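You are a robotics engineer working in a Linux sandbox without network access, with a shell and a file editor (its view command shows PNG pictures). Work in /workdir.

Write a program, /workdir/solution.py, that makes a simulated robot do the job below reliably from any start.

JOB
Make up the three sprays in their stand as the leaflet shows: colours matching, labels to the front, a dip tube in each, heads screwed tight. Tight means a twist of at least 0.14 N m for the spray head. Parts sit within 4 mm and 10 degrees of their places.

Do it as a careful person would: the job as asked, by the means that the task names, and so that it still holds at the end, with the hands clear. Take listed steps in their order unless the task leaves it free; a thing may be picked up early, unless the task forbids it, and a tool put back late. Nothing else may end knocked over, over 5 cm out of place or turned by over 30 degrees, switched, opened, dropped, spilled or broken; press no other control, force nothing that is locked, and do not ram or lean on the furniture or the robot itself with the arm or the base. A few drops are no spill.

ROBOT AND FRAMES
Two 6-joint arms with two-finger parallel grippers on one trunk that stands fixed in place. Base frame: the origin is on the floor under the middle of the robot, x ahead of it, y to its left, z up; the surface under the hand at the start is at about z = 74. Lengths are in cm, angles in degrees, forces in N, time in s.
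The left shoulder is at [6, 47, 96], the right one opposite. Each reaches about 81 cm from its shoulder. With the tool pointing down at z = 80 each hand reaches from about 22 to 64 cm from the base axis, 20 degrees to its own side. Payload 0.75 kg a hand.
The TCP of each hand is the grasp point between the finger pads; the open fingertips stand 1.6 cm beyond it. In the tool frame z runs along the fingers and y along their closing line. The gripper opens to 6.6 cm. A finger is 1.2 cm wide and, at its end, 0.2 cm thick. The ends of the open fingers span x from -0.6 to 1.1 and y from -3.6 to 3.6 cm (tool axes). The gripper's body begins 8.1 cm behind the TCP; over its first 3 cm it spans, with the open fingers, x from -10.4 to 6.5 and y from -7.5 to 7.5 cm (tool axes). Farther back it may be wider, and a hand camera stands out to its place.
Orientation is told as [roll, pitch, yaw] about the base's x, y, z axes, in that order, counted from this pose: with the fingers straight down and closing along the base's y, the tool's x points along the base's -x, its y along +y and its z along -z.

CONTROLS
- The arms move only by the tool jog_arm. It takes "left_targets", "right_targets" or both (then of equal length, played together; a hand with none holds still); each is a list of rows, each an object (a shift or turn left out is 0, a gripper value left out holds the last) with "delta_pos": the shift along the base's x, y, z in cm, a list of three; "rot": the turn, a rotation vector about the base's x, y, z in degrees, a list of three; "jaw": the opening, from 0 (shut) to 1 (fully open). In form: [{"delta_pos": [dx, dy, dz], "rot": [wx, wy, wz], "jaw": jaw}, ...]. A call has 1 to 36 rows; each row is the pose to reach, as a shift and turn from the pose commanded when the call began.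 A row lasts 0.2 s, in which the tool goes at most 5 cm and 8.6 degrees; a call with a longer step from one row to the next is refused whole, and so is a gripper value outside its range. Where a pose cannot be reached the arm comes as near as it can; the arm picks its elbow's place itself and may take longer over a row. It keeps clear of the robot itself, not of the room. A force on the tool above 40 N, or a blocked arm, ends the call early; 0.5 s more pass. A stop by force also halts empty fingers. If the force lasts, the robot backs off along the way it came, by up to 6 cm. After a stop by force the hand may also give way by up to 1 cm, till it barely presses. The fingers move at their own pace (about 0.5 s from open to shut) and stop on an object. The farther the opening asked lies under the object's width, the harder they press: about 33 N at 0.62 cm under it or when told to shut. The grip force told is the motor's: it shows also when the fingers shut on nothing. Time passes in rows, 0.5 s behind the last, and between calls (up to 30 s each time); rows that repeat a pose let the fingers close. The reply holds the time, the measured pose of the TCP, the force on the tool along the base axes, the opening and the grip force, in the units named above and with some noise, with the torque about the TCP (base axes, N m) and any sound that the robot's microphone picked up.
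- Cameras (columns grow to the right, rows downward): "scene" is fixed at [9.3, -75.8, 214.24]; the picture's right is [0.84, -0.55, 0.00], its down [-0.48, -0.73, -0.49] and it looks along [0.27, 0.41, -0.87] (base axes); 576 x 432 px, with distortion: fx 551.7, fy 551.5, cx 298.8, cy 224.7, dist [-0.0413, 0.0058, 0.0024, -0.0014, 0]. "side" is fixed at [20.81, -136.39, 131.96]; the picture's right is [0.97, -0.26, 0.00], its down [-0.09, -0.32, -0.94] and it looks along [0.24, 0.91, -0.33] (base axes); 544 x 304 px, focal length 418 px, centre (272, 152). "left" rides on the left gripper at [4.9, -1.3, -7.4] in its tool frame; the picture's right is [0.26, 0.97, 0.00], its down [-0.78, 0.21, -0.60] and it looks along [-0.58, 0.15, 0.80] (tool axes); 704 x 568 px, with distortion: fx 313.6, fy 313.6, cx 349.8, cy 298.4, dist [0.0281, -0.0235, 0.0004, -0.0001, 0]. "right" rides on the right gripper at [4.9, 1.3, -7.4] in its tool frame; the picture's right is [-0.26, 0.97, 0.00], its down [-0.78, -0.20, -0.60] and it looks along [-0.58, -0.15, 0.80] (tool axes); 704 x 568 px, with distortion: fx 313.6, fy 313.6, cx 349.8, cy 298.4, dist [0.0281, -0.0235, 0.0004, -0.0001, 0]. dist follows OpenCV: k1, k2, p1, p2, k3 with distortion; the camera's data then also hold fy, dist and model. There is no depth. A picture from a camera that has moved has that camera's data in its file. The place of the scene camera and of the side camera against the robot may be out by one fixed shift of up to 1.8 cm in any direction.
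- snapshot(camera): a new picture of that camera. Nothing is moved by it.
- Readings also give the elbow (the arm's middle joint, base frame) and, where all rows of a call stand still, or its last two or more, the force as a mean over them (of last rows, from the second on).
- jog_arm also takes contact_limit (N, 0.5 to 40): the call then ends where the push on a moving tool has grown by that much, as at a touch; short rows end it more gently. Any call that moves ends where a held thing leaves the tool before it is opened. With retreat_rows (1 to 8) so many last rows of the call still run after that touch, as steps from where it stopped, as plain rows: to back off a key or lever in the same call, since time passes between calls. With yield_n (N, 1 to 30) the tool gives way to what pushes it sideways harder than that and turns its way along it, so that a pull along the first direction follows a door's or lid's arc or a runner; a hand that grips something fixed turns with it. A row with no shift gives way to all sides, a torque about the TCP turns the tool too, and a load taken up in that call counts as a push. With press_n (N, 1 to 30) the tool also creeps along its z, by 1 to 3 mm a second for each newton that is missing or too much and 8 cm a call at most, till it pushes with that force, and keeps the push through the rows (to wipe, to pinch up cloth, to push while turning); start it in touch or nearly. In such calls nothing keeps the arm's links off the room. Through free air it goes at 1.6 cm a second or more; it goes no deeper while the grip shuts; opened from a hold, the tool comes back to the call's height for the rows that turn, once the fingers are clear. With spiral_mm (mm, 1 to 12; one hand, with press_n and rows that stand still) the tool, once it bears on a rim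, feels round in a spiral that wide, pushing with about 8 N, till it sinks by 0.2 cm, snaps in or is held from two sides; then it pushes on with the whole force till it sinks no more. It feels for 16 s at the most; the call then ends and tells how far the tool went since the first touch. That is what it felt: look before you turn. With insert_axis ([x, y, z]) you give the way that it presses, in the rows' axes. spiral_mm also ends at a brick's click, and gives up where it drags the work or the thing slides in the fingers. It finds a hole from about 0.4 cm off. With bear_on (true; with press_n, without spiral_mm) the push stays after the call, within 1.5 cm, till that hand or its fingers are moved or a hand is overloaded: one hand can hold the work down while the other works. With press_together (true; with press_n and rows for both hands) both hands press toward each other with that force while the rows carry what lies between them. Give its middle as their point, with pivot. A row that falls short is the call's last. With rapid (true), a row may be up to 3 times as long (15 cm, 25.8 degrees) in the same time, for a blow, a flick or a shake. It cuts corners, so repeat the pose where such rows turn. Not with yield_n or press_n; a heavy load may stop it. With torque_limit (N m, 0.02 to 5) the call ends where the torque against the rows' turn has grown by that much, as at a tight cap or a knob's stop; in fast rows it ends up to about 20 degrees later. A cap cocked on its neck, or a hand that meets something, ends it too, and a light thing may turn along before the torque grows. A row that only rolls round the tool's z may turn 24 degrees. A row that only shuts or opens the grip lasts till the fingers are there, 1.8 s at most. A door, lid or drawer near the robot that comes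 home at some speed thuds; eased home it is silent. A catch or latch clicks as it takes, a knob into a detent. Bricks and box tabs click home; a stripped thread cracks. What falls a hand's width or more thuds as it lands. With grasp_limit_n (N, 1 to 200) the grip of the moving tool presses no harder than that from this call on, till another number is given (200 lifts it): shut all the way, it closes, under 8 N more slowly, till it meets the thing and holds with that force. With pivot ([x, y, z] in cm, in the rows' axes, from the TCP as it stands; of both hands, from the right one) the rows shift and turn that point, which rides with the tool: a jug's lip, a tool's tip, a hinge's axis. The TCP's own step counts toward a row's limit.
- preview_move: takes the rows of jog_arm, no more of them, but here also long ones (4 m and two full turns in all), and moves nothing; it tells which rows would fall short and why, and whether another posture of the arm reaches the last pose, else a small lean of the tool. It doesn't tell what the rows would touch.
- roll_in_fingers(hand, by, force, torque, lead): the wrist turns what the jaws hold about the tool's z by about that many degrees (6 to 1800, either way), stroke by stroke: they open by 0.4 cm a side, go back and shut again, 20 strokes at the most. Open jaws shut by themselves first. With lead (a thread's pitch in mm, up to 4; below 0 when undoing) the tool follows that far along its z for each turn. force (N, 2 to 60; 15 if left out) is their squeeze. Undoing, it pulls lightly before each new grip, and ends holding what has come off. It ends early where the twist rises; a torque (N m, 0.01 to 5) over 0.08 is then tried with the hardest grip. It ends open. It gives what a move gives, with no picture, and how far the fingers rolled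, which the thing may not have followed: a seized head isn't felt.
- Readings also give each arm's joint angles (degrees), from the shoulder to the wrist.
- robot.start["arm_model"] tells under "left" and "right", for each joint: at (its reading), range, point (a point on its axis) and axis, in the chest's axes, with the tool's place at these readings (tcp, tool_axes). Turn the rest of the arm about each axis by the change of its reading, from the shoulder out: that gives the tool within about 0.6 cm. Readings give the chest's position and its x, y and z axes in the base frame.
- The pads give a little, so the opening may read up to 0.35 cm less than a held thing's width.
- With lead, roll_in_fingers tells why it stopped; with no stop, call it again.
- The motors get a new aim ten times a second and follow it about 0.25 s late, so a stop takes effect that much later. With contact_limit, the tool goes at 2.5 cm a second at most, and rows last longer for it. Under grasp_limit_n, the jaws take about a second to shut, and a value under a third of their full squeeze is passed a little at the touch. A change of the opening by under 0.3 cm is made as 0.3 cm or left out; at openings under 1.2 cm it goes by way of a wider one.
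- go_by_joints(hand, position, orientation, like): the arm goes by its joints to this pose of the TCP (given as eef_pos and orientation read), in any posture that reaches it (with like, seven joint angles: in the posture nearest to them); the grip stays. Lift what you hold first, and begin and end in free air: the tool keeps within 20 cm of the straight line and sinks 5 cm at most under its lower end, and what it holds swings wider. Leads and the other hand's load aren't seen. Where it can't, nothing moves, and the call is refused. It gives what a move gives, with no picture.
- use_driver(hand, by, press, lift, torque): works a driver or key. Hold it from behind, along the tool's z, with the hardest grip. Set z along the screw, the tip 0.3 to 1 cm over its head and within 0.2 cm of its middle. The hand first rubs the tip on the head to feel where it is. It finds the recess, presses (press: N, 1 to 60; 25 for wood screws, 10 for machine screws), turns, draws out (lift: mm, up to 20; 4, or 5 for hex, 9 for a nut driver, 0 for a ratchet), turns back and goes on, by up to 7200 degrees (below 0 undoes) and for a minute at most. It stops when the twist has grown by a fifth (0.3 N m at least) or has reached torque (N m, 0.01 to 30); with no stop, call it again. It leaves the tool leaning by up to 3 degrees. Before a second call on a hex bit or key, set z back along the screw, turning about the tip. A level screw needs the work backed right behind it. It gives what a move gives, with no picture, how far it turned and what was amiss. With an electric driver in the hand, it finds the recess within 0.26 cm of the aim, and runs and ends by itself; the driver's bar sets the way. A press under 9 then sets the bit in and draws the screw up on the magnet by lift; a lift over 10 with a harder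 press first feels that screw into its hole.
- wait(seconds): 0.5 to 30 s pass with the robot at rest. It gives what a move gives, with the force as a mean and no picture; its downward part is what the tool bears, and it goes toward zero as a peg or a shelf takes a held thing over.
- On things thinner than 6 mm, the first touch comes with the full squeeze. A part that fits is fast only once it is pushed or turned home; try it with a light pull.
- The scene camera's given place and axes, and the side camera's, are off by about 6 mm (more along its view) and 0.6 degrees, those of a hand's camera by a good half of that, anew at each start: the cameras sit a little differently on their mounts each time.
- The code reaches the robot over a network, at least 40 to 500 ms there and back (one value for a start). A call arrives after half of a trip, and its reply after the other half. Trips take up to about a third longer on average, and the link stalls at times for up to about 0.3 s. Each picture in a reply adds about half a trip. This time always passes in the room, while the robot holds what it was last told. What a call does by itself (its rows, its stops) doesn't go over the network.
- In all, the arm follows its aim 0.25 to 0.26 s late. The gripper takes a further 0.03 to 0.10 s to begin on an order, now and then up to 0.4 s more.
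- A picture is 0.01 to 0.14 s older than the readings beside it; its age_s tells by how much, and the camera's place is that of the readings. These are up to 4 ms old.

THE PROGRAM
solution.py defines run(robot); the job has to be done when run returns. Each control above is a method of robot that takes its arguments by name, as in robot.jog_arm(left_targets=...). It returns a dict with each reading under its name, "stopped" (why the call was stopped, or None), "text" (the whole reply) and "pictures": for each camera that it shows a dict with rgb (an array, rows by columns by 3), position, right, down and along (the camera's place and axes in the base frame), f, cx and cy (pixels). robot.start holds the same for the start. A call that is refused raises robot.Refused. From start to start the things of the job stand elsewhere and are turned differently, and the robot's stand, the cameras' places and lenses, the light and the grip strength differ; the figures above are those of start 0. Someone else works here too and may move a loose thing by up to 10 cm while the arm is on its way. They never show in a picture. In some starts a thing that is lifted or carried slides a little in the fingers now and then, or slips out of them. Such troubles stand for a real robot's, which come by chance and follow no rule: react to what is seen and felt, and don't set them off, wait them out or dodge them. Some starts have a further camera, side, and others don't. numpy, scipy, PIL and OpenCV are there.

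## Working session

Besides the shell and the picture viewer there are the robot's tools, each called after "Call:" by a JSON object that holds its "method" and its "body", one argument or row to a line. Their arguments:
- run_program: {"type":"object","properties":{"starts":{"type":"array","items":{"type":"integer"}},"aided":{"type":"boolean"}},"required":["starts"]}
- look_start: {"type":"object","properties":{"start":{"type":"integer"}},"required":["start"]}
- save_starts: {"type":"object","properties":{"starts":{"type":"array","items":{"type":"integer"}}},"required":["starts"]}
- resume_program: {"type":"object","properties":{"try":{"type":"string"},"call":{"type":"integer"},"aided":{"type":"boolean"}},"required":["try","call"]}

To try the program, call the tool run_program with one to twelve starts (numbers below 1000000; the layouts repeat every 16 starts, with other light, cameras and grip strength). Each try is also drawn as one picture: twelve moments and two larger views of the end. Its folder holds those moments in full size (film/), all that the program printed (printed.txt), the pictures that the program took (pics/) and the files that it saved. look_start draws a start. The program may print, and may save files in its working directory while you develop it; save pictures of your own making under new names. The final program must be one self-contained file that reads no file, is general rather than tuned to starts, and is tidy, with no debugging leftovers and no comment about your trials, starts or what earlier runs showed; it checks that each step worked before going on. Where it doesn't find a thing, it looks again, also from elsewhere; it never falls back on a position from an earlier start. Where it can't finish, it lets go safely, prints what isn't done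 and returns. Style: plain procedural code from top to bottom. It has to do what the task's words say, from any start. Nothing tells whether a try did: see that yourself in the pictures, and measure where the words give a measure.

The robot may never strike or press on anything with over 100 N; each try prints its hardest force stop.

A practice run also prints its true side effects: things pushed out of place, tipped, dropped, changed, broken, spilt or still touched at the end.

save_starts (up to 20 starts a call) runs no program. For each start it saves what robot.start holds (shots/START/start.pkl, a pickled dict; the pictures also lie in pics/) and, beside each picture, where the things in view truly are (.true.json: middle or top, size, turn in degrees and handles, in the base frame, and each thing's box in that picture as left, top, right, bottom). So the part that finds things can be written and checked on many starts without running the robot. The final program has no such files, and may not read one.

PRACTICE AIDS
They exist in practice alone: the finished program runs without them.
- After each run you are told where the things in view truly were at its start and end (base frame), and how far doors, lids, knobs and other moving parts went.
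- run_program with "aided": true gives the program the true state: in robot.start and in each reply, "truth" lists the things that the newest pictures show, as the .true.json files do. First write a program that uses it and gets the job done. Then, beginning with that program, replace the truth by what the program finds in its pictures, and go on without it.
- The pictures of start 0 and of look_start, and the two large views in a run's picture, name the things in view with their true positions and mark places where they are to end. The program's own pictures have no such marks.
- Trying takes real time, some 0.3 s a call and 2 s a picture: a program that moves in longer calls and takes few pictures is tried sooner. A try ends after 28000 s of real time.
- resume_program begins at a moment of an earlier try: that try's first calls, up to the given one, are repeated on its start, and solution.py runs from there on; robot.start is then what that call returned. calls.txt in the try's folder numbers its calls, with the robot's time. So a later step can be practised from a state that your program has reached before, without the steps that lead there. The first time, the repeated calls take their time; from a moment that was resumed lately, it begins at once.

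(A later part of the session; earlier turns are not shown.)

Call:
{"method": "run_program", "body": {
  "starts": [32,33,34,35,36,37,38,39,40,41,42,43],
  "aided": true
}}

```text
start 32: the program ran to its end; ended at 36 s after 28 calls; force stops 0; side effects: none; picture: runs/015_start32/film.png
truly, at the start (base frame, cm): spray stand middle [45.6, -13.0, 76.1], turned -88.0 degrees; refill bottle middle [40.7, 10.7, 81.9], turned 176.0 degrees; dip tube middle [45.9, 26.6, 82.0], turned 92.0 degrees; refill bottle middle [39.0, 29.7, 81.9], turned -164.0 degrees; dip tube middle [46.2, 19.1, 82.0], turned 92.0 degrees; refill bottle middle [37.0, 18.9, 81.9], turned 7.0 degrees; dip tube middle [46.7, 11.9, 82.0], turned 92.0 degrees; spray head middle [33.7, -51.6, 79.7], turned -34.0 degrees; spray head middle [42.1, -39.0, 79.7], turned -34.0 degrees; spray head middle [39.6, -46.4, 79.7], turned -34.0 degrees; bottle and tube board middle [40.8, 19.1, 77.0], turned -88.0 degrees; spray head board middle [39.5, -46.3, 75.7], turned -124.0 degrees
truly, at the end (base frame, cm): spray stand middle [45.6, -13.0, 76.1], turned -88.0 degrees; refill bottle middle [40.7, 10.7, 81.9], turned 176.0 degrees; dip tube middle [45.9, 26.6, 82.0], turned 92.0 degrees; refill bottle middle [39.0, 29.7, 81.9], turned -164.0 degrees; dip tube middle [46.2, 19.1, 82.0], turned 92.0 degrees; refill bottle middle [37.0, 18.9, 81.9], turned 7.0 degrees; dip tube middle [46.7, 11.9, 82.0], turned 92.0 degrees; spray head middle [33.7, -51.6, 79.7], turned -34.0 degrees; spray head middle [42.1, -39.0, 79.7], turned -34.0 degrees; spray head middle [39.6, -46.4, 79.7], turned -34.0 degrees; spray head board middle [39.5, -46.3, 75.7], turned -124.0 degrees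; bottle and tube board middle [40.8, 19.1, 77.0], turned -88.0 degrees

start 33: the program ran to its end; ended at 37 s after 28 calls; force stops 0; side effects: none; picture: runs/015_start33/film.png
truly, at the start (base frame, cm): spray stand middle [51.3, -7.5, 76.1], turned -96.0 degrees; refill bottle middle [47.5, 17.6, 81.9], turned -25.0 degrees; dip tube middle [58.0, 31.8, 82.0], turned 85.0 degrees; refill bottle middle [44.2, 32.4, 81.9], turned -28.0 degrees; dip tube middle [57.3, 24.4, 82.0], turned 85.0 degrees; refill bottle middle [52.6, 32.6, 81.9], turned -75.0 degrees; dip tube middle [57.0, 17.1, 82.0], turned 85.0 degrees; spray head middle [45.3, -44.6, 79.7], turned 0.0 degrees; spray head middle [45.3, -29.4, 79.7], turned 0.0 degrees; spray head middle [47.3, -37.0, 79.7], turned 0.0 degrees; bottle and tube board middle [52.0, 25.0, 77.0], turned -95.0 degrees; spray head board middle [47.2, -37.0, 75.7], turned -90.0 degrees
truly, at the end (base frame, cm): spray stand middle [51.3, -7.5, 76.1], turned -96.0 degrees; refill bottle middle [47.5, 17.6, 81.9], turned -25.0 degrees; dip tube middle [58.0, 31.8, 82.0], turned 85.0 degrees; refill bottle middle [44.2, 32.4, 81.9], turned -28.0 degrees; dip tube middle [57.3, 24.4, 82.0], turned 85.0 degrees; refill bottle middle [52.6, 32.6, 81.9], turned -75.0 degrees; dip tube middle [57.0, 17.1, 82.0], turned 85.0 degrees; spray head middle [45.3, -44.6, 79.7], turned 0.0 degrees; spray head middle [45.3, -29.4, 79.7], turned 0.0 degrees; spray head middle [47.3, -37.0, 79.7], turned 0.0 degrees; spray head board middle [47.2, -37.0, 75.7], turned -90.0 degrees

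start 34: the program ran to its end; ended at 38 s after 28 calls; force stops 0; side effects: none; picture: runs/015_start34/film.png
truly, at the start (base frame, cm): spray stand middle [41.8, -18.4, 76.1], turned -88.0 degrees; refill bottle middle [32.6, 2.7, 81.9], turned 86.0 degrees; dip tube middle [45.2, 18.4, 82.0], turned 85.0 degrees; refill bottle middle [36.1, 19.5, 81.9], turned 155.0 degrees; dip tube middle [44.6, 10.9, 82.0], turned 85.0 degrees; refill bottle middle [35.5, 11.8, 81.9], turned 0.0 degrees; dip tube middle [44.3, 3.7, 82.0], turned 85.0 degrees; spray head middle [26.7, -62.4, 79.7], turned -32.0 degrees; spray head middle [34.9, -49.5, 79.7], turned -32.0 degrees; spray head middle [32.5, -57.0, 79.7], turned -32.0 degrees; bottle and tube board middle [39.2, 11.5, 77.0], turned -95.0 degrees
truly, at the end (base frame, cm): spray stand middle [41.8, -18.4, 76.1], turned -88.0 degrees; refill bottle middle [32.6, 2.7, 81.9], turned 86.0 degrees; dip tube middle [45.2, 18.4, 82.0], turned 85.0 degrees; refill bottle middle [36.1, 19.5, 81.9], turned 155.0 degrees; dip tube middle [44.6, 10.9, 82.0], turned 85.0 degrees; refill bottle middle [35.5, 11.8, 81.9], turned 0.0 degrees; dip tube middle [44.3, 3.7, 82.0], turned 85.0 degrees; spray head middle [26.7, -62.4, 79.7], turned -32.0 degrees; spray head middle [34.9, -49.5, 79.7], turned -32.0 degrees; spray head middle [32.5, -57.0, 79.7], turned -32.0 degrees; spray head board middle [32.4, -57.0, 75.7], turned -122.0 degrees; spray leaflet middle [60.9, -56.4, 87.3], turned -91.0 degrees

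start 35: the program ran to its end; ended at 38 s after 28 calls; force stops 0; side effects: none; picture: runs/015_start35/film.png
truly, at the start (base frame, cm): spray stand middle [50.1, -2.8, 76.1], turned -87.0 degrees; refill bottle middle [47.3, 18.3, 81.9], turned -62.0 degrees; dip tube middle [50.4, 35.7, 82.0], turned 100.0 degrees; refill bottle middle [29.3, 43.6, 75.9], turned 47.0 degrees; dip tube middle [51.8, 28.3, 82.0], turned 100.0 degrees; refill bottle middle [42.7, 26.8, 81.9], turned 15.0 degrees; dip tube middle [53.3, 21.2, 82.0], turned 100.0 degrees; spray head middle [52.6, -48.5, 79.7], turned 25.0 degrees; spray head middle [46.2, -34.7, 79.7], turned 25.0 degrees; spray head middle [51.2, -40.8, 79.7], turned 25.0 degrees; bottle and tube board middle [46.5, 27.5, 77.0], turned -80.0 degrees
truly, at the end (base frame, cm): spray stand middle [50.1, -2.8, 76.1], turned -87.0 degrees; refill bottle middle [47.3, 18.3, 81.9], turned -62.0 degrees; dip tube middle [50.4, 35.7, 82.0], turned 100.0 degrees; refill bottle middle [29.3, 43.6, 75.9], turned 47.0 degrees; dip tube middle [51.8, 28.3, 82.0], turned 100.0 degrees; refill bottle middle [42.7, 26.8, 81.9], turned 15.0 degrees; dip tube middle [53.3, 21.2, 82.0], turned 100.0 degrees; spray head middle [52.6, -48.5, 79.7], turned 25.0 degrees; spray head middle [46.2, -34.7, 79.7], turned 25.0 degrees; spray head middle [51.2, -40.8, 79.7], turned 25.0 degrees; spray head board middle [51.1, -40.8, 75.7], turned -65.0 degrees; bottle and tube board middle [46.5, 27.5, 77.0], turned -80.0 degrees

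start 36: the program ran to its end; ended at 41 s after 28 calls; force stops 0; side effects: none; picture: runs/015_start36/film.png
truly, at the start (base frame, cm): spray stand middle [53.0, 9.2, 76.1], turned 11.0 degrees; refill bottle middle [47.7, 21.5, 81.9], turned 0.0 degrees; dip tube middle [53.9, 38.4, 82.0], turned 90.0 degrees; refill bottle middle [40.7, 40.7, 81.9], turned 88.0 degrees; dip tube middle [53.9, 30.9, 82.0], turned 90.0 degrees; refill bottle middle [47.6, 28.7, 81.9], turned 59.0 degrees; dip tube middle [54.2, 23.7, 82.0], turned 90.0 degrees; spray head middle [51.0, -39.7, 79.7], turned 26.0 degrees; spray head middle [44.4, -26.0, 79.7], turned 26.0 degrees; spray head middle [49.5, -32.0, 79.7], turned 26.0 degrees; bottle and tube board middle [48.5, 31.0, 77.0], turned -90.0 degrees; spray head board middle [49.3, -32.0, 75.7], turned -64.0 degrees
truly, at the end (base frame, cm): spray stand middle [53.0, 9.2, 76.1], turned 11.0 degrees; refill bottle middle [47.7, 21.5, 81.9], turned 0.0 degrees; dip tube middle [53.9, 38.4, 82.0], turned 90.0 degrees; refill bottle middle [40.7, 40.7, 81.9], turned 88.0 degrees; dip tube middle [53.9, 30.9, 82.0], turned 90.0 degrees; refill bottle middle [47.6, 28.7, 81.9], turned 59.0 degrees; dip tube middle [54.2, 23.7, 82.0], turned 90.0 degrees; spray head middle [51.0, -39.7, 79.7], turned 26.0 degrees; spray head middle [44.4, -26.0, 79.7], turned 26.0 degrees; spray head middle [49.5, -32.0, 79.7], turned 26.0 degrees; spray head board middle [49.3, -32.0, 75.7], turned -64.0 degrees; bottle and tube board middle [48.5, 31.0, 77.0], turned -90.0 degrees

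start 37: the program ran to its end; ended at 42 s after 28 calls; force stops 0; side effects: none; picture: runs/015_start37/film.png
truly, at the start (base frame, cm): spray stand middle [48.7, -3.9, 76.1], turned -82.0 degrees; refill bottle middle [27.2, 19.2, 75.9], turned -90.0 degrees; dip tube middle [47.2, 33.9, 82.0], turned 100.0 degrees; refill bottle middle [40.4, 36.4, 81.9], turned 161.0 degrees; dip tube middle [48.6, 26.5, 82.0], turned 100.0 degrees; refill bottle middle [42.9, 24.2, 81.9], turned -176.0 degrees; dip tube middle [50.1, 19.4, 82.0], turned 100.0 degrees; spray head middle [50.0, -45.4, 79.7], turned -3.0 degrees; spray head middle [50.9, -30.2, 79.7], turned -3.0 degrees; spray head middle [52.4, -37.9, 79.7], turned -3.0 degrees; bottle and tube board middle [43.3, 25.6, 77.0], turned -80.0 degrees; spray head board middle [52.3, -37.9, 75.7], turned -93.0 degrees
truly, at the end (base frame, cm): spray stand middle [48.7, -3.9, 76.1], turned -82.0 degrees; refill bottle middle [27.2, 19.2, 75.9], turned -90.0 degrees; dip tube middle [47.2, 33.9, 82.0], turned 100.0 degrees; refill bottle middle [40.4, 36.4, 81.9], turned 161.0 degrees; dip tube middle [48.6, 26.5, 82.0], turned 100.0 degrees; refill bottle middle [42.9, 24.2, 81.9], turned -176.0 degrees; dip tube middle [50.1, 19.4, 82.0], turned 100.0 degrees; spray head middle [50.0, -45.4, 79.7], turned -3.0 degrees; spray head middle [50.9, -30.2, 79.7], turned -3.0 degrees; spray head middle [52.4, -37.9, 79.7], turned -3.0 degrees; spray head board middle [52.3, -37.9, 75.7], turned -93.0 degrees; bottle and tube board middle [43.3, 25.6, 77.0], turned -80.0 degrees

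start 38: the program ran to its end; ended at 42 s after 28 calls; force stops 0; side effects: none; picture: runs/015_start38/film.png
truly, at the start (base frame, cm): spray stand middle [44.3, -8.1, 76.1], turned -94.0 degrees; refill bottle middle [38.9, 3.8, 76.3], turned 169.0 degrees; dip tube middle [47.1, 30.7, 82.0], turned 88.0 degrees; refill bottle middle [41.0, 30.8, 81.9], turned 31.0 degrees; dip tube middle [46.8, 23.2, 82.0], turned 88.0 degrees; refill bottle middle [37.6, 23.7, 81.9], turned 3.0 degrees; dip tube middle [46.7, 15.9, 82.0], turned 88.0 degrees; spray head middle [29.8, -53.7, 79.7], turned -21.0 degrees; spray head middle [35.2, -39.5, 79.7], turned -21.0 degrees; spray head middle [34.4, -47.3, 79.7], turned -21.0 degrees; bottle and tube board middle [41.4, 23.5, 77.0], turned -92.0 degrees; spray head board middle [34.3, -47.2, 75.7], turned -111.0 degrees
truly, at the end (base frame, cm): spray stand middle [44.3, -8.1, 76.1], turned -94.0 degrees; refill bottle middle [38.9, 3.8, 76.3], turned 169.0 degrees; dip tube middle [47.1, 30.7, 82.0], turned 88.0 degrees; refill bottle middle [41.0, 30.8, 81.9], turned 31.0 degrees; dip tube middle [46.8, 23.2, 82.0], turned 88.0 degrees; refill bottle middle [37.6, 23.7, 81.9], turned 3.0 degrees; dip tube middle [46.7, 15.9, 82.0], turned 88.0 degrees; spray head middle [29.8, -53.7, 79.7], turned -21.0 degrees; spray head middle [35.2, -39.5, 79.7], turned -21.0 degrees; spray head middle [34.4, -47.3, 79.7], turned -21.0 degrees; spray head board middle [34.3, -47.2, 75.7], turned -111.0 degrees; bottle and tube board middle [41.4, 23.5, 77.0], turned -92.0 degrees

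start 39: the program ran to its end; ended at 41 s after 28 calls; force stops 0; side effects: none; picture: runs/015_start39/film.png
truly, at the start (base frame, cm): spray stand middle [40.3, -12.7, 76.1], turned -89.0 degrees; refill bottle middle [32.1, 8.6, 81.9], turned 53.0 degrees; dip tube middle [43.3, 24.3, 82.0], turned 91.0 degrees; refill bottle middle [34.2, 24.5, 81.9], turned 161.0 degrees; dip tube middle [43.4, 16.8, 82.0], turned 91.0 degrees; refill bottle middle [34.3, 16.8, 81.9], turned 6.0 degrees; dip tube middle [43.8, 9.6, 82.0], turned 91.0 degrees; spray head middle [35.4, -58.2, 79.7], turned -10.0 degrees; spray head middle [38.1, -43.3, 79.7], turned -10.0 degrees; spray head middle [38.8, -51.1, 79.7], turned -10.0 degrees; bottle and tube board middle [38.1, 16.8, 77.0], turned -89.0 degrees
truly, at the end (base frame, cm): spray stand middle [40.3, -12.7, 76.1], turned -89.0 degrees; refill bottle middle [32.1, 8.6, 81.9], turned 53.0 degrees; dip tube middle [43.3, 24.3, 82.0], turned 91.0 degrees; refill bottle middle [34.2, 24.5, 81.9], turned 161.0 degrees; dip tube middle [43.4, 16.8, 82.0], turned 91.0 degrees; refill bottle middle [34.3, 16.8, 81.9], turned 6.0 degrees; dip tube middle [43.8, 9.6, 82.0], turned 91.0 degrees; spray head middle [35.4, -58.2, 79.7], turned -10.0 degrees; spray head middle [38.1, -43.3, 79.7], turned -10.0 degrees; spray head middle [38.8, -51.1, 79.7], turned -10.0 degrees; spray head board middle [38.6, -51.1, 75.7], turned -100.0 degrees; spray leaflet middle [61.8, -37.3, 87.3], turned -89.0 degrees

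start 40: the program ran to its end; ended at 43 s after 28 calls; force stops 0; side effects: none; picture: runs/015_start40/film.png
truly, at the start (base frame, cm): spray stand middle [51.4, -4.4, 76.1], turned -82.0 degrees; refill bottle middle [45.4, 18.7, 81.9], turned 12.0 degrees; dip tube middle [51.4, 33.4, 82.0], turned 96.0 degrees; refill bottle middle [38.5, 34.8, 81.9], turned -2.0 degrees; dip tube middle [52.2, 25.9, 82.0], turned 96.0 degrees; refill bottle middle [46.5, 31.5, 81.9], turned -68.0 degrees; dip tube middle [53.3, 18.8, 82.0], turned 96.0 degrees; spray head middle [41.9, -43.6, 79.7], turned -16.0 degrees; spray head middle [46.1, -29.0, 79.7], turned -16.0 degrees; spray head middle [46.0, -36.9, 79.7], turned -16.0 degrees; bottle and tube board middle [46.8, 25.5, 77.0], turned -84.0 degrees; spray head board middle [45.8, -36.8, 75.7], turned -106.0 degrees
truly, at the end (base frame, cm): spray stand middle [51.4, -4.4, 76.1], turned -82.0 degrees; refill bottle middle [45.4, 18.7, 81.9], turned 12.0 degrees; dip tube middle [51.4, 33.4, 82.0], turned 96.0 degrees; refill bottle middle [38.5, 34.8, 81.9], turned -2.0 degrees; dip tube middle [52.2, 25.9, 82.0], turned 96.0 degrees; refill bottle middle [46.5, 31.5, 81.9], turned -68.0 degrees; dip tube middle [53.3, 18.8, 82.0], turned 96.0 degrees; spray head middle [41.9, -43.6, 79.7], turned -16.0 degrees; spray head middle [46.1, -29.0, 79.7], turned -16.0 degrees; spray head middle [46.0, -36.9, 79.7], turned -16.0 degrees; spray head board middle [45.8, -36.8, 75.7], turned -106.0 degrees; bottle and tube board middle [46.8, 25.5, 77.0], turned -84.0 degrees

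start 41: the program ran to its end; ended at 35 s after 28 calls; force stops 0; side effects: none; picture: runs/015_start41/film.png
truly, at the start (base frame, cm): spray stand middle [43.2, -25.0, 76.1], turned 151.0 degrees; refill bottle middle [41.0, 1.8, 81.9], turned 25.0 degrees; dip tube middle [53.8, 16.3, 82.0], turned 85.0 degrees; refill bottle middle [44.8, 30.6, 75.9], turned -8.0 degrees; dip tube middle [53.1, 8.8, 82.0], turned 85.0 degrees; refill bottle middle [31.0, -0.9, 75.9], turned -88.0 degrees; dip tube middle [52.8, 1.6, 82.0], turned 85.0 degrees; spray head middle [37.7, -58.5, 79.7], turned 21.0 degrees; spray head middle [32.2, -44.3, 79.7], turned 21.0 degrees; spray head middle [36.8, -50.7, 79.7], turned 21.0 degrees; spray head board middle [36.7, -50.7, 75.7], turned -69.0 degrees
truly, at the end (base frame, cm): spray stand middle [43.2, -25.0, 76.1], turned 151.0 degrees; refill bottle middle [41.0, 1.8, 81.9], turned 25.0 degrees; dip tube middle [53.8, 16.3, 82.0], turned 85.0 degrees; refill bottle middle [44.8, 30.6, 75.9], turned -8.0 degrees; dip tube middle [53.1, 8.8, 82.0], turned 85.0 degrees; refill bottle middle [31.0, -0.9, 75.9], turned -88.0 degrees; dip tube middle [52.8, 1.6, 82.0], turned 85.0 degrees; spray head middle [37.7, -58.5, 79.7], turned 21.0 degrees; spray head middle [32.2, -44.3, 79.7], turned 21.0 degrees; spray head middle [36.8, -50.7, 79.7], turned 21.0 degrees; spray head board middle [36.7, -50.7, 75.7], turned -69.0 degrees

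start 42: the program ran to its end; ended at 52 s after 28 calls; force stops 0; side effects: none; picture: runs/015_start42/film.png
truly, at the start (base frame, cm): spray stand middle [49.5, -0.4, 76.1], turned -84.0 degrees; refill bottle middle [28.8, 13.5, 75.9], turned -74.0 degrees; dip tube middle [48.2, 38.4, 82.0], turned 95.0 degrees; refill bottle middle [39.4, 41.5, 81.9], turned 119.0 degrees; dip tube middle [48.8, 31.0, 82.0], turned 95.0 degrees; refill bottle middle [44.2, 32.2, 81.9], turned 93.0 degrees; dip tube middle [49.6, 23.8, 82.0], turned 95.0 degrees; spray head middle [45.0, -43.1, 79.7], turned 26.0 degrees; spray head middle [38.4, -29.4, 79.7], turned 26.0 degrees; spray head middle [43.5, -35.4, 79.7], turned 26.0 degrees; bottle and tube board middle [43.4, 30.7, 77.0], turned -85.0 degrees; spray head board middle [43.4, -35.5, 75.7], turned -64.0 degrees
truly, at the end (base frame, cm): spray stand middle [49.5, -0.4, 76.1], turned -84.0 degrees; refill bottle middle [28.8, 13.5, 75.9], turned -74.0 degrees; dip tube middle [48.2, 38.4, 82.0], turned 95.0 degrees; refill bottle middle [39.4, 41.5, 81.9], turned 119.0 degrees; dip tube middle [48.8, 31.0, 82.0], turned 95.0 degrees; refill bottle middle [44.2, 32.2, 81.9], turned 93.0 degrees; dip tube middle [49.6, 23.8, 82.0], turned 95.0 degrees; spray head middle [45.0, -43.1, 79.7], turned 26.0 degrees; spray head middle [38.4, -29.4, 79.7], turned 26.0 degrees; spray head middle [43.5, -35.4, 79.7], turned 26.0 degrees; spray head board middle [43.4, -35.5, 75.7], turned -64.0 degrees; bottle and tube board middle [43.4, 30.7, 77.0], turned -85.0 degrees

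start 43: the program ran to its end; ended at 39 s after 28 calls; force stops 0; side effects: none; picture: runs/015_start43/film.png
truly, at the start (base frame, cm): spray stand middle [45.7, -6.4, 76.1], turned 38.0 degrees; refill bottle middle [34.1, 15.3, 81.9], turned -40.0 degrees; dip tube middle [40.4, 30.5, 82.0], turned 93.0 degrees; refill bottle middle [29.0, 32.4, 81.9], turned 128.0 degrees; dip tube middle [40.8, 23.0, 82.0], turned 93.0 degrees; refill bottle middle [31.6, 22.7, 81.9], turned 8.0 degrees; dip tube middle [41.4, 15.8, 82.0], turned 93.0 degrees; spray head middle [39.0, -43.2, 79.7], turned -21.0 degrees; spray head middle [44.4, -29.0, 79.7], turned -21.0 degrees; spray head middle [43.5, -36.8, 79.7], turned -21.0 degrees; bottle and tube board middle [35.4, 22.9, 77.0], turned -87.0 degrees; spray head board middle [43.4, -36.8, 75.7], turned -111.0 degrees
truly, at the end (base frame, cm): spray stand middle [45.7, -6.4, 76.1], turned 38.0 degrees; refill bottle middle [34.1, 15.3, 81.9], turned -40.0 degrees; dip tube middle [40.4, 30.5, 82.0], turned 93.0 degrees; refill bottle middle [29.0, 32.4, 81.9], turned 128.0 degrees; dip tube middle [40.8, 23.0, 82.0], turned 93.0 degrees; refill bottle middle [31.6, 22.7, 81.9], turned 8.0 degrees; dip tube middle [41.4, 15.8, 82.0], turned 93.0 degrees; spray head middle [39.0, -43.2, 79.7], turned -21.0 degrees; spray head middle [44.4, -29.0, 79.7], turned -21.0 degrees; spray head middle [43.5, -36.8, 79.7], turned -21.0 degrees; spray head board middle [43.4, -36.8, 75.7], turned -111.0 degrees; bottle and tube board middle [35.4, 22.9, 77.0], turned -87.0 degrees
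```

```bash
cd /workdir; ls -la . src dev runs | head -120; wc -l src/*.py; cat src/p1_geom.py src/p2_shapes.py
```

```text
.:
total 13280
drwxr-xr-x  8 agent agent    4096 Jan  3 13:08 .
drwxr-xr-x 22 root  root     4096 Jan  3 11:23 ..
drwxr-xr-x  2 agent agent    4096 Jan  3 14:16 dev
-rw-r--r--  1 agent agent  882413 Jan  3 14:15 m.png
-rw-r--r--  1 agent agent 1858072 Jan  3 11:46 m2.png
-rw-r--r--  1 agent agent 1973768 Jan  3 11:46 m3.png
-rw-r--r--  1 agent agent 1450167 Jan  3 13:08 m_head.png
-rw-r--r--  1 agent agent 3125838 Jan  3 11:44 m_scene0.png
-rw-r--r--  1 agent agent 2774134 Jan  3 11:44 m_scene1.png
-rw-r--r--  1 agent agent 1439780 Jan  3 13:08 m_tube.png
drwxr-xr-x  2 agent agent    4096 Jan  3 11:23 pics
drwxr-xr-x 32 agent agent    4096 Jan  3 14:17 runs
drwxr-xr-x 34 agent agent    4096 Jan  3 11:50 shots
-rw-r--r--  1 agent agent   41978 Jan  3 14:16 solution.py
drwxr-xr-x  2 agent agent    4096 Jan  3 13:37 src
drwxr-xr-x  3 agent agent    4096 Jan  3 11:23 start0

dev:
total 332896
drwxr-xr-x 2 agent agent     4096 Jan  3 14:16 .
drwxr-xr-x 8 agent agent     4096 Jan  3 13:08 ..
-rw-r--r-- 1 agent agent      785 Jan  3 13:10 X.pkl
-rw-r--r-- 1 agent agent    79874 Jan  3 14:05 _r.py
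-rw-r--r-- 1 agent agent      532 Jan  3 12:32 a1.py
-rw-r--r-- 1 agent agent     1337 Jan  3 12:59 a2.py
-rw-r--r-- 1 agent agent     1824 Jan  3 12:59 a3.py
-rw-r--r-- 1 agent agent     1424 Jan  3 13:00 a4.py
-rw-r--r-- 1 agent agent     2436 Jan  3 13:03 a5.py
-rw-r--r-- 1 agent agent      471 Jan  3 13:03 a6.py
-rw-r--r-- 1 agent agent     1071 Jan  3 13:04 a7.py
-rw-r--r-- 1 agent agent     2444 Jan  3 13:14 aid.py
-rw-r--r-- 1 agent agent     1524 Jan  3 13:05 b1.py
-rw-r--r-- 1 agent agent     2144 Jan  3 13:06 ba1.py
-rw-r--r-- 1 agent agent     1378 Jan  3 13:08 ba2.py
-rw-r--r-- 1 agent agent     3854 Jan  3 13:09 ba3.py
-rw-r--r-- 1 agent agent      916 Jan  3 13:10 ba4.py
-rw-r--r-- 1 agent agent     1138 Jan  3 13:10 ba5.py
-rw-r--r-- 1 agent agent 67786470 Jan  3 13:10 ba_1.pkl
-rw-r--r-- 1 agent agent 67787779 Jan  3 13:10 ba_12.pkl
-rw-r--r-- 1 agent agent 67788994 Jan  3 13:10 ba_15.pkl
-rw-r--r-- 1 agent agent 67788509 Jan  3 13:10 ba_2.pkl
-rw-r--r-- 1 agent agent 67790277 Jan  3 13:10 ba_7.pkl
-rw-r--r-- 1 agent agent     1441 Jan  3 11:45 base0.py
-rw-r--r-- 1 agent agent     2653 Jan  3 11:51 base1.py
-rw-r--r-- 1 agent agent     2204 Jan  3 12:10 calbottle.py
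-rw-r--r-- 1 agent agent     1056 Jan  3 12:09 calfinger.py
-rw-r--r-- 1 agent agent     1802 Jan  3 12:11 calhead.py
-rw-r--r-- 1 agent agent     1103 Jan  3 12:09 calstand.py
-rw-r--r-- 1 agent agent     1696 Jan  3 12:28 e1.py
-rw-r--r-- 1 agent agent     2012 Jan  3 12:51 e2.py
-rw-r--r-- 1 agent agent     5036 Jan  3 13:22 e3.py
-rw-r--r-- 1 agent agent      969 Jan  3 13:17 e4.py
-rw-r--r-- 1 agent agent     1390 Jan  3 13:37 e5.py
-rw-r--r-- 1 agent agent     1154 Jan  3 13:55 e6.py
-rw-r--r-- 1 agent agent     1035 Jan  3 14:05 e7.py
-rw-r--r-- 1 agent agent      400 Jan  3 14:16 e8.py
-rw-r--r-- 1 agent agent   161693 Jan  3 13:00 err.pkl
-rw-r--r-- 1 agent agent     2224 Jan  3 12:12 kin.py
-rw-r--r-- 1 agent agent      980 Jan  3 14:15 lab1.py
-rw-r--r-- 1 agent agent      678 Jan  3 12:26 lay.py
-rw-r--r-- 1 agent agent     1934 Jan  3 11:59 lm.py
-rwxr-xr-x 1 agent agent      177 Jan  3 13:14 mk.sh
-rw-r--r-- 1 agent agent     3597 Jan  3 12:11 models0.py
-rw-r--r-- 1 agent agent      658 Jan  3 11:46 mont.py
-rw-r--r-- 1 agent agent     1573 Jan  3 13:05 off.py
-rw-r--r-- 1 agent agent      858 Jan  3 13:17 res.py
-rw-r--r-- 1 agent agent     2332 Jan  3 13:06 shp.py
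-rw-r--r-- 1 agent agent     2140 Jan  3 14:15 sv1.py
-rw-r--r-- 1 agent agent      861 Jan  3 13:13 t1.py
-rw-r--r-- 1 agent agent     8540 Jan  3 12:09 vis0.py
-rw-r--r-- 1 agent agent  1493995 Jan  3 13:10 white.pkl

runs:
total 128
drwxr-xr-x 32 agent agent 4096 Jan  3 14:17 .
drwxr-xr-x  8 agent agent 4096 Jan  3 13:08 ..
drwxr-xr-x  3 agent agent 4096 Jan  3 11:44 002_start9
drwxr-xr-x  4 agent agent 4096 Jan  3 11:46 003_start2
drwxr-xr-x  4 agent agent 4096 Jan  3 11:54 005_start0
drwxr-xr-x  4 agent agent 4096 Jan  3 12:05 006_start0
drwxr-xr-x  4 agent agent 4096 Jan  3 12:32 007_start1
drwxr-xr-x  4 agent agent 4096 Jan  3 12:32 007_start2
drwxr-xr-x  4 agent agent 4096 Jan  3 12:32 007_start4
drwxr-xr-x  4 agent agent 4096 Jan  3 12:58 008_start1
drwxr-xr-x  4 agent agent 4096 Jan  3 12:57 008_start12
drwxr-xr-x  4 agent agent 4096 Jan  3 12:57 008_start15
drwxr-xr-x  4 agent agent 4096 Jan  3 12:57 008_start2
drwxr-xr-x  4 agent agent 4096 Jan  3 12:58 008_start7
drwxr-xr-x  4 agent agent 4096 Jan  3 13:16 009_start12
drwxr-xr-x  4 agent agent 4096 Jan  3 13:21 010_start12
drwxr-xr-x  4 agent agent 4096 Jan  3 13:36 011_start12
drwxr-xr-x  4 agent agent 4096 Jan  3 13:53 012_start12
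drwxr-xr-x  4 agent agent 4096 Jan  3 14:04 013_start12
drwxr-xr-x  4 agent agent 4096 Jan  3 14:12 014_start12
drwxr-xr-x  4 agent agent 4096 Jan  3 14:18 015_start32
drwxr-xr-x  4 agent agent 4096 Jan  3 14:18 015_start33
drwxr-xr-x  4 agent agent 4096 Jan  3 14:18 015_start34
drwxr-xr-x  4 agent agent 4096 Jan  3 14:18 015_start35
drwxr-xr-x  4 agent agent 4096 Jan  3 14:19 015_start36
drwxr-xr-x  4 agent agent 4096 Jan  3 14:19 015_start37
drwxr-xr-x  4 agent agent 4096 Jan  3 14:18 015_start38
drwxr-xr-x  4 agent agent 4096 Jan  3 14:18 015_start39
drwxr-xr-x  4 agent agent 4096 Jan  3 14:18 015_start40
drwxr-xr-x  4 agent agent 4096 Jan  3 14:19 015_start41
drwxr-xr-x  4 agent agent 4096 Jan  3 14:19 015_start42
drwxr-xr-x  4 agent agent 4096 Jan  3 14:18 015_start43

src:
total 64
drwxr-xr-x 2 agent agent  4096 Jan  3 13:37 .
drwxr-xr-x 8 agent agent  4096 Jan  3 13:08 ..
-rw-r--r-- 1 agent agent  4483 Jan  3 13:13 p1_geom.py
-rw-r--r-- 1 agent agent  5505 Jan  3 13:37 p2_shapes.py
-rw-r--r-- 1 agent agent  5145 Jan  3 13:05 p3_world.py
-rw-r--r-- 1 agent agent 10019 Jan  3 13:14 p4_vision.py
-rw-r--r-- 1 agent agent  8606 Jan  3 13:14 p5_motion.py
-rw-r--r-- 1 agent agent  2392 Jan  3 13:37 p6_look.py
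-rw-r--r-- 1 agent agent  2984 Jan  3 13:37 p7_handle.py
  127 src/p1_geom.py
  113 src/p2_shapes.py
  139 src/p3_world.py
  176 src/p4_vision.py
  193 src/p5_motion.py
   46 src/p6_look.py
   74 src/p7_handle.py
  868 total
"""Make up three sprays in their stand: bottles first, then dip tubes, then spray heads.

Lengths are in cm and angles in degrees. A pose is a 4 x 4 matrix.
"""
import heapq
import itertools
import math

import cv2
import numpy as np
from numpy.linalg import inv, norm
from scipy import ndimage
from scipy.spatial import ConvexHull
from scipy.spatial.distance import cdist

# ---------------------------------------------------------------- geometry

TABLE = 74.0
HANDS = ("left", "right")
OTHER = {"left": "right", "right": "left"}
SHOULDER = {"left": np.array([6.0, 47.0, 96.0]), "right": np.array([6.0, -47.0, 96.0])}
MIRROR = {"left": np.array([-1.0, 1, 1, -1, 1, -1]), "right": np.ones(6)}
UPPER_ARM, FOREARM, WRIST = math.hypot(30, 6), 30.0, 20.0
CRANK = math.degrees(math.atan2(6, 30))
JOINT_LOW = np.array([-150.0, -70, CRANK + 18, -165, 18, -170])
JOINT_HIGH = np.array([150.0, 68, 160, 165, 123, 170])
DOWN = np.diag([-1.0, 1, -1, 1])
FLANGE = np.array([[0.0, 0, 1, WRIST], [0, 1, 0, 0], [-1, 0, 0, 0], [0, 0, 0, 1]])
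EYE = np.eye(4)


def shift(x=0.0, y=0.0, z=0.0):
    pose = np.eye(4)
    pose[:3, 3] = x, y, z
    return pose


def turn(axis, angle):
    """A turn about axis 0, 1 or 2; for an array of angles, an array of poses."""
    angle = np.radians(angle)
    pose = np.zeros(np.shape(angle) + (4, 4))
    i, j = (axis + 1) % 3, (axis + 2) % 3
    pose[..., axis, axis] = pose[..., 3, 3] = 1
    pose[..., i, i] = pose[..., j, j] = np.cos(angle)
    pose[..., j, i] = np.sin(angle)
    pose[..., i, j] = -pose[..., j, i]
    return pose


def nudge(step):
    """The pose for a rotation vector followed by a shift (six numbers)."""
    pose = shift(*step[3:])
    pose[:3, :3] = cv2.Rodrigues(np.radians(np.asarray(step[:3], float)))[0]
    return pose


def rotation_vector(rotation):
    sines = np.array([rotation[2, 1] - rotation[1, 2], rotation[0, 2] - rotation[2, 0], rotation[1, 0] - rotation[0, 1]])
    if np.trace(rotation) > 2.99:
        return np.degrees(sines / 2)
    return np.degrees(cv2.Rodrigues(np.ascontiguousarray(rotation))[0][:, 0])


def difference(first, second):
    """The nudge that takes the first pose to the second, in the first one's axes."""
    pose = inv(first) @ second
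    return np.r_[rotation_vector(pose[:3, :3]), pose[:3, 3]]


def adjoint(pose):
    """Takes a small nudge in the axes of pose to the axes that pose is given in."""
    rotation, out = pose[:3, :3], np.zeros((6, 6))
    out[:3, :3] = out[3:, 3:] = rotation
    out[3:, :3] = np.cross(pose[:3, 3], rotation.T).T * np.pi / 180
    return out


def apply(pose, points):
    return np.asarray(points, float) @ pose[:3, :3].T + pose[:3, 3]


def wrap(angle):
    return (angle + 180) % 360 - 180


def heading(vector):
    return np.degrees(np.arctan2(vector[..., 1], vector[..., 0]))


def lean(vector):
    """The angle between a unit vector and straight up."""
    return np.degrees(np.arccos(np.clip(vector[..., 2], -1, 1)))


def ramp(x, zero, one):
    return np.clip((x - zero) / (one - zero), 0, 1)


def arm_frames(hand, joints):
    """The frames of the six joints and of the tool, for one posture or an array of them."""
    q = np.moveaxis(np.asarray(joints) * MIRROR[hand], -1, 0)
    frames = [shift(*SHOULDER[hand]) @ turn(2, q[0])]
    for step in (turn(1, q[1]), shift(6, 0, 30) @ turn(1, q[2] - 90), shift(20) @ turn(0, q[3]),
                 shift(10) @ turn(1, q[4]), turn(0, q[5]), FLANGE):
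        frames.append(frames[-1] @ step)
    return frames


def forward(hand, joints):
    return arm_frames(hand, joints)[-1]


def inverse(hand, pose):
    """The joint angles that put the tool at a pose or an array of poses; NaN where it is too far."""
    wrist = pose[..., :3, 3] - WRIST * pose[..., :3, 2] - SHOULDER[hand]
    span = norm(wrist, axis=-1)
    span = np.where((span > 10) & (span < UPPER_ARM + FOREARM), span, np.nan)
    inner = np.arccos((UPPER_ARM ** 2 + span ** 2 - FOREARM ** 2) / (2 * UPPER_ARM * span))
    q1 = heading(wrist)
    q2 = np.degrees(np.arccos(wrist[..., 2] / span) - inner) - CRANK
    q3 = np.degrees(np.arccos((span ** 2 - UPPER_ARM ** 2 - FOREARM ** 2) / (2 * UPPER_ARM * FOREARM))) + CRANK
    rest = turn(1, 90 - q2 - q3) @ turn(2, -q1) @ pose @ inv(FLANGE)
    bends = (np.arctan2(rest[..., 1, 0], -rest[..., 2, 0]), np.arccos(np.clip(rest[..., 0, 0], -1, 1)),
             np.arctan2(rest[..., 0, 1], rest[..., 0, 2]))
    return np.stack([q1, q2, q3, *np.degrees(bends)], -1) * MIRROR[hand]


# ---------------------------------------------------------------- shapes
# A shape is a list of convex parts, each with the paint that its outline is recognised by.

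COLOURS = ("blue", "green", "pink")
PITCH = 11.2
POCKET_FLOOR, POCKET_TOP = 1.2, 4.2
BOTTLE_HEIGHT, TUBE_FLANGE = 14.2, 13.25


def part(points, paint):
    points = np.asarray(points, float)
    low, high = points.min(0), points.max(0)
    return {"points": points, "paint": paint, "middle": (low + high) / 2, "half": (high - low) / 2,
            "planes": np.unique(ConvexHull(points).equations.round(5), axis=0)}


def box(xs, ys, zs):
    return np.array(list(itertools.product(xs, ys, zs)), float)


def lathe(*sections, count=32):
    """Points round the z axis; a section is (z, radius) or (z, x radius, y radius, squareness)."""
    angles = np.arange(count) * 2 * np.pi / count
    circle = np.c_[np.cos(angles), np.sin(angles)]
    rings = []
    for z, *size in sections:
        rx, ry, power = size if len(size) == 3 else (size[0], size[0], 2)
        rings.append(np.c_[np.sign(circle) * abs(circle) ** (2 / power) * (rx, ry), np.full(count, z)])
    return np.vstack(rings)


def slab(profile, half_width, radius):
    """An outline in the x-z plane, drawn out along y, with rounded edges."""
    corners = np.array(profile, float)
    sides = np.roll(corners, -1, 0) - corners
    normals = np.c_[sides[:, 1], -sides[:, 0]] / norm(sides, axis=1)[:, None]
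    mitres = normals + np.roll(normals, 1, 0)
    core = corners - radius * mitres / (mitres * normals).sum(1)[:, None]
    ball = np.delete(box(*[(-1, 0, 1)] * 3), 13, 0)
    ball *= radius / norm(ball, axis=1)[:, None]
    return np.vstack([ball + (x, y, z) for x, z in core for y in (radius - half_width, half_width - radius)])


def stand_shape():
    """x runs from the blue pocket to the pink one; the front, with the colour patches, faces -y."""
    parts = [part(box(np.linspace(-15.8, 15.8, 17), (-4, 4), (0.2, 1.05)), "grey")]
    for x, colour in zip((-PITCH, 0, PITCH), COLOURS):
        walls = np.vstack([box((-3.7, 3.7), (-2.55, 2.55), [POCKET_FLOOR]), box((-3.44, 3.44), (-2.34, 2.34), [4.15])])
        parts.append(part(walls + (x, 0, 0), "grey"))
        parts.append(part(box((x - 2.59, x + 2.59), (-2.58, -2.49), (1.87, 3.44)), colour))
    return parts


def bottle_shape(colour):
    """The origin is under the middle of the foot; the front label faces -y."""
    body = lathe((0, 2.68, 1.63, 3), (0.17, 2.94, 1.89, 3), (8.26, 2.94, 1.89, 3), (9.28, 2.67, 1.9, 2.8),
                 (11.12, 2.01, 1.79, 2.3), (12.25, 1.37))
    return [part(body, colour), part(lathe((12.15, 1.29), (BOTTLE_HEIGHT, 1.29)), colour)]


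def tube_shape():
    return [part(lathe((TUBE_FLANGE, 1.19), (13.41, 1.19)), "white"), part(lathe((13.41, 0.59), (14.4, 0.59), count=20), "white"),
            part(lathe((5.4, 0.26), (TUBE_FLANGE, 0.26), count=12), "white"), part(lathe((0, 0.26), (5.4, 0.26), count=12), "white")]


def head_shape(colour):
    """The origin is under the middle of the collar; the nozzle points along -x."""
    profile = [(3.7, 3.47), (2.56, 6.13), (1.75, 6.63), (-3.95, 7.0), (-3.93, 4.93), (-1.19, 3.97)]
    return [part(lathe((0, 1.72), (2.8, 1.72), (3.3, 1.26)), colour), part(lathe((3.2, 1.16), (4.4, 1.16), count=24), colour),
            part(slab(profile, 1.15, 0.36), colour),
            part(slab([(-3.9, 5.22), (-3.9, 6.72), (-5.17, 6.72), (-5.17, 5.22)], 0.74, 0.2), "white"),
            part(box((-3.9, -2.4), (-0.65, 0.65), (0.5, 4.8)), None)]


FINGER = [part([(0.83, 0, 1.5), (-0.16, 0, 1.5), (0.83, 0.16, 1.5), (-0.16, 0.16, 1.5),
                (-2.02, 0.49, -4), (1.8, 1.91, -3), (-2.02, 1.99, -4), (1.8, 0.49, -3)], "black"),
          part(lathe((0.8, 2.05), (3.8, 2.05), count=12)[:, [0, 2, 1]] + (0.9, 0, -5.55), None),
          part(np.vstack([box([0.9], (0.8, 3.8), [-5.5]), box([-3.4], (0.7, 4.5), [-7]), box([-2], (0.5, 2), [-4])]), None)]
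PALM = part(np.vstack([box((-10.4, 6.5), (-7.5, 7.5), (-8.1, -11)), box((-5, 5), (-5, 5), [-24])]), None)


def finger_shape(gap):
    return [{"paint": piece["paint"], "points": (piece["points"] + (0, gap / 2, 0)) * (1, side, 1),
             "planes": (piece["planes"] - np.outer(piece["planes"][:, 1], (0, 0, 0, gap / 2))) * (1, side, 1, 1)}
            for side in (-1, 1) for piece in FINGER]


def shape_of(kind, colour=None):
    if kind == "stand":
        return stand_shape()
    if kind == "tube":
        return tube_shape()
    return bottle_shape(colour) if kind == "bottle" else head_shape(colour)


def hand_balls(gap):
    """Balls (x, y, z, radius) that cover a gripper, in its tool frame."""
    fingers = [(x, side * (gap / 2 + y), z, radius) for side in (-1, 1) for x, y, z, radius in
               ((0.33, 0.1, 1.1, 0.5), (0.3, 0.3, 0.2, 0.7), (0.2, 0.6, -1.2, 1.1), (0, 1.1, -3, 1.8), (0, 1.9, -5.5, 2.6))]
    body = [(x, y, -9.6, 1.6) for x in (-9, -6, -3, 0, 2.5, 5) for y in (-6, -3, 0, 3, 6) if x > -7 or abs(y) < 4]
    return np.array(fingers + body + [(4.9, 0, -7.4, 1.6), (-7, 0, -12.5, 3), (0, 0, -13, 5), (0, 0, -17, 4), (0, 0, -20, 4)])


def shape_balls(parts):
    """Small balls that fill the parts' bounding boxes."""
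    balls = []
    for piece in parts:
        radius = min(0.8, piece["half"].min())
        spans = [np.linspace(-h, h, 1 + math.ceil(h - 0.2)) if h > 0.2 else [0] for h in piece["half"] - radius]
        balls += [(*(piece["middle"] + point), radius) for point in box(*spans)]
    return np.array(balls)
```

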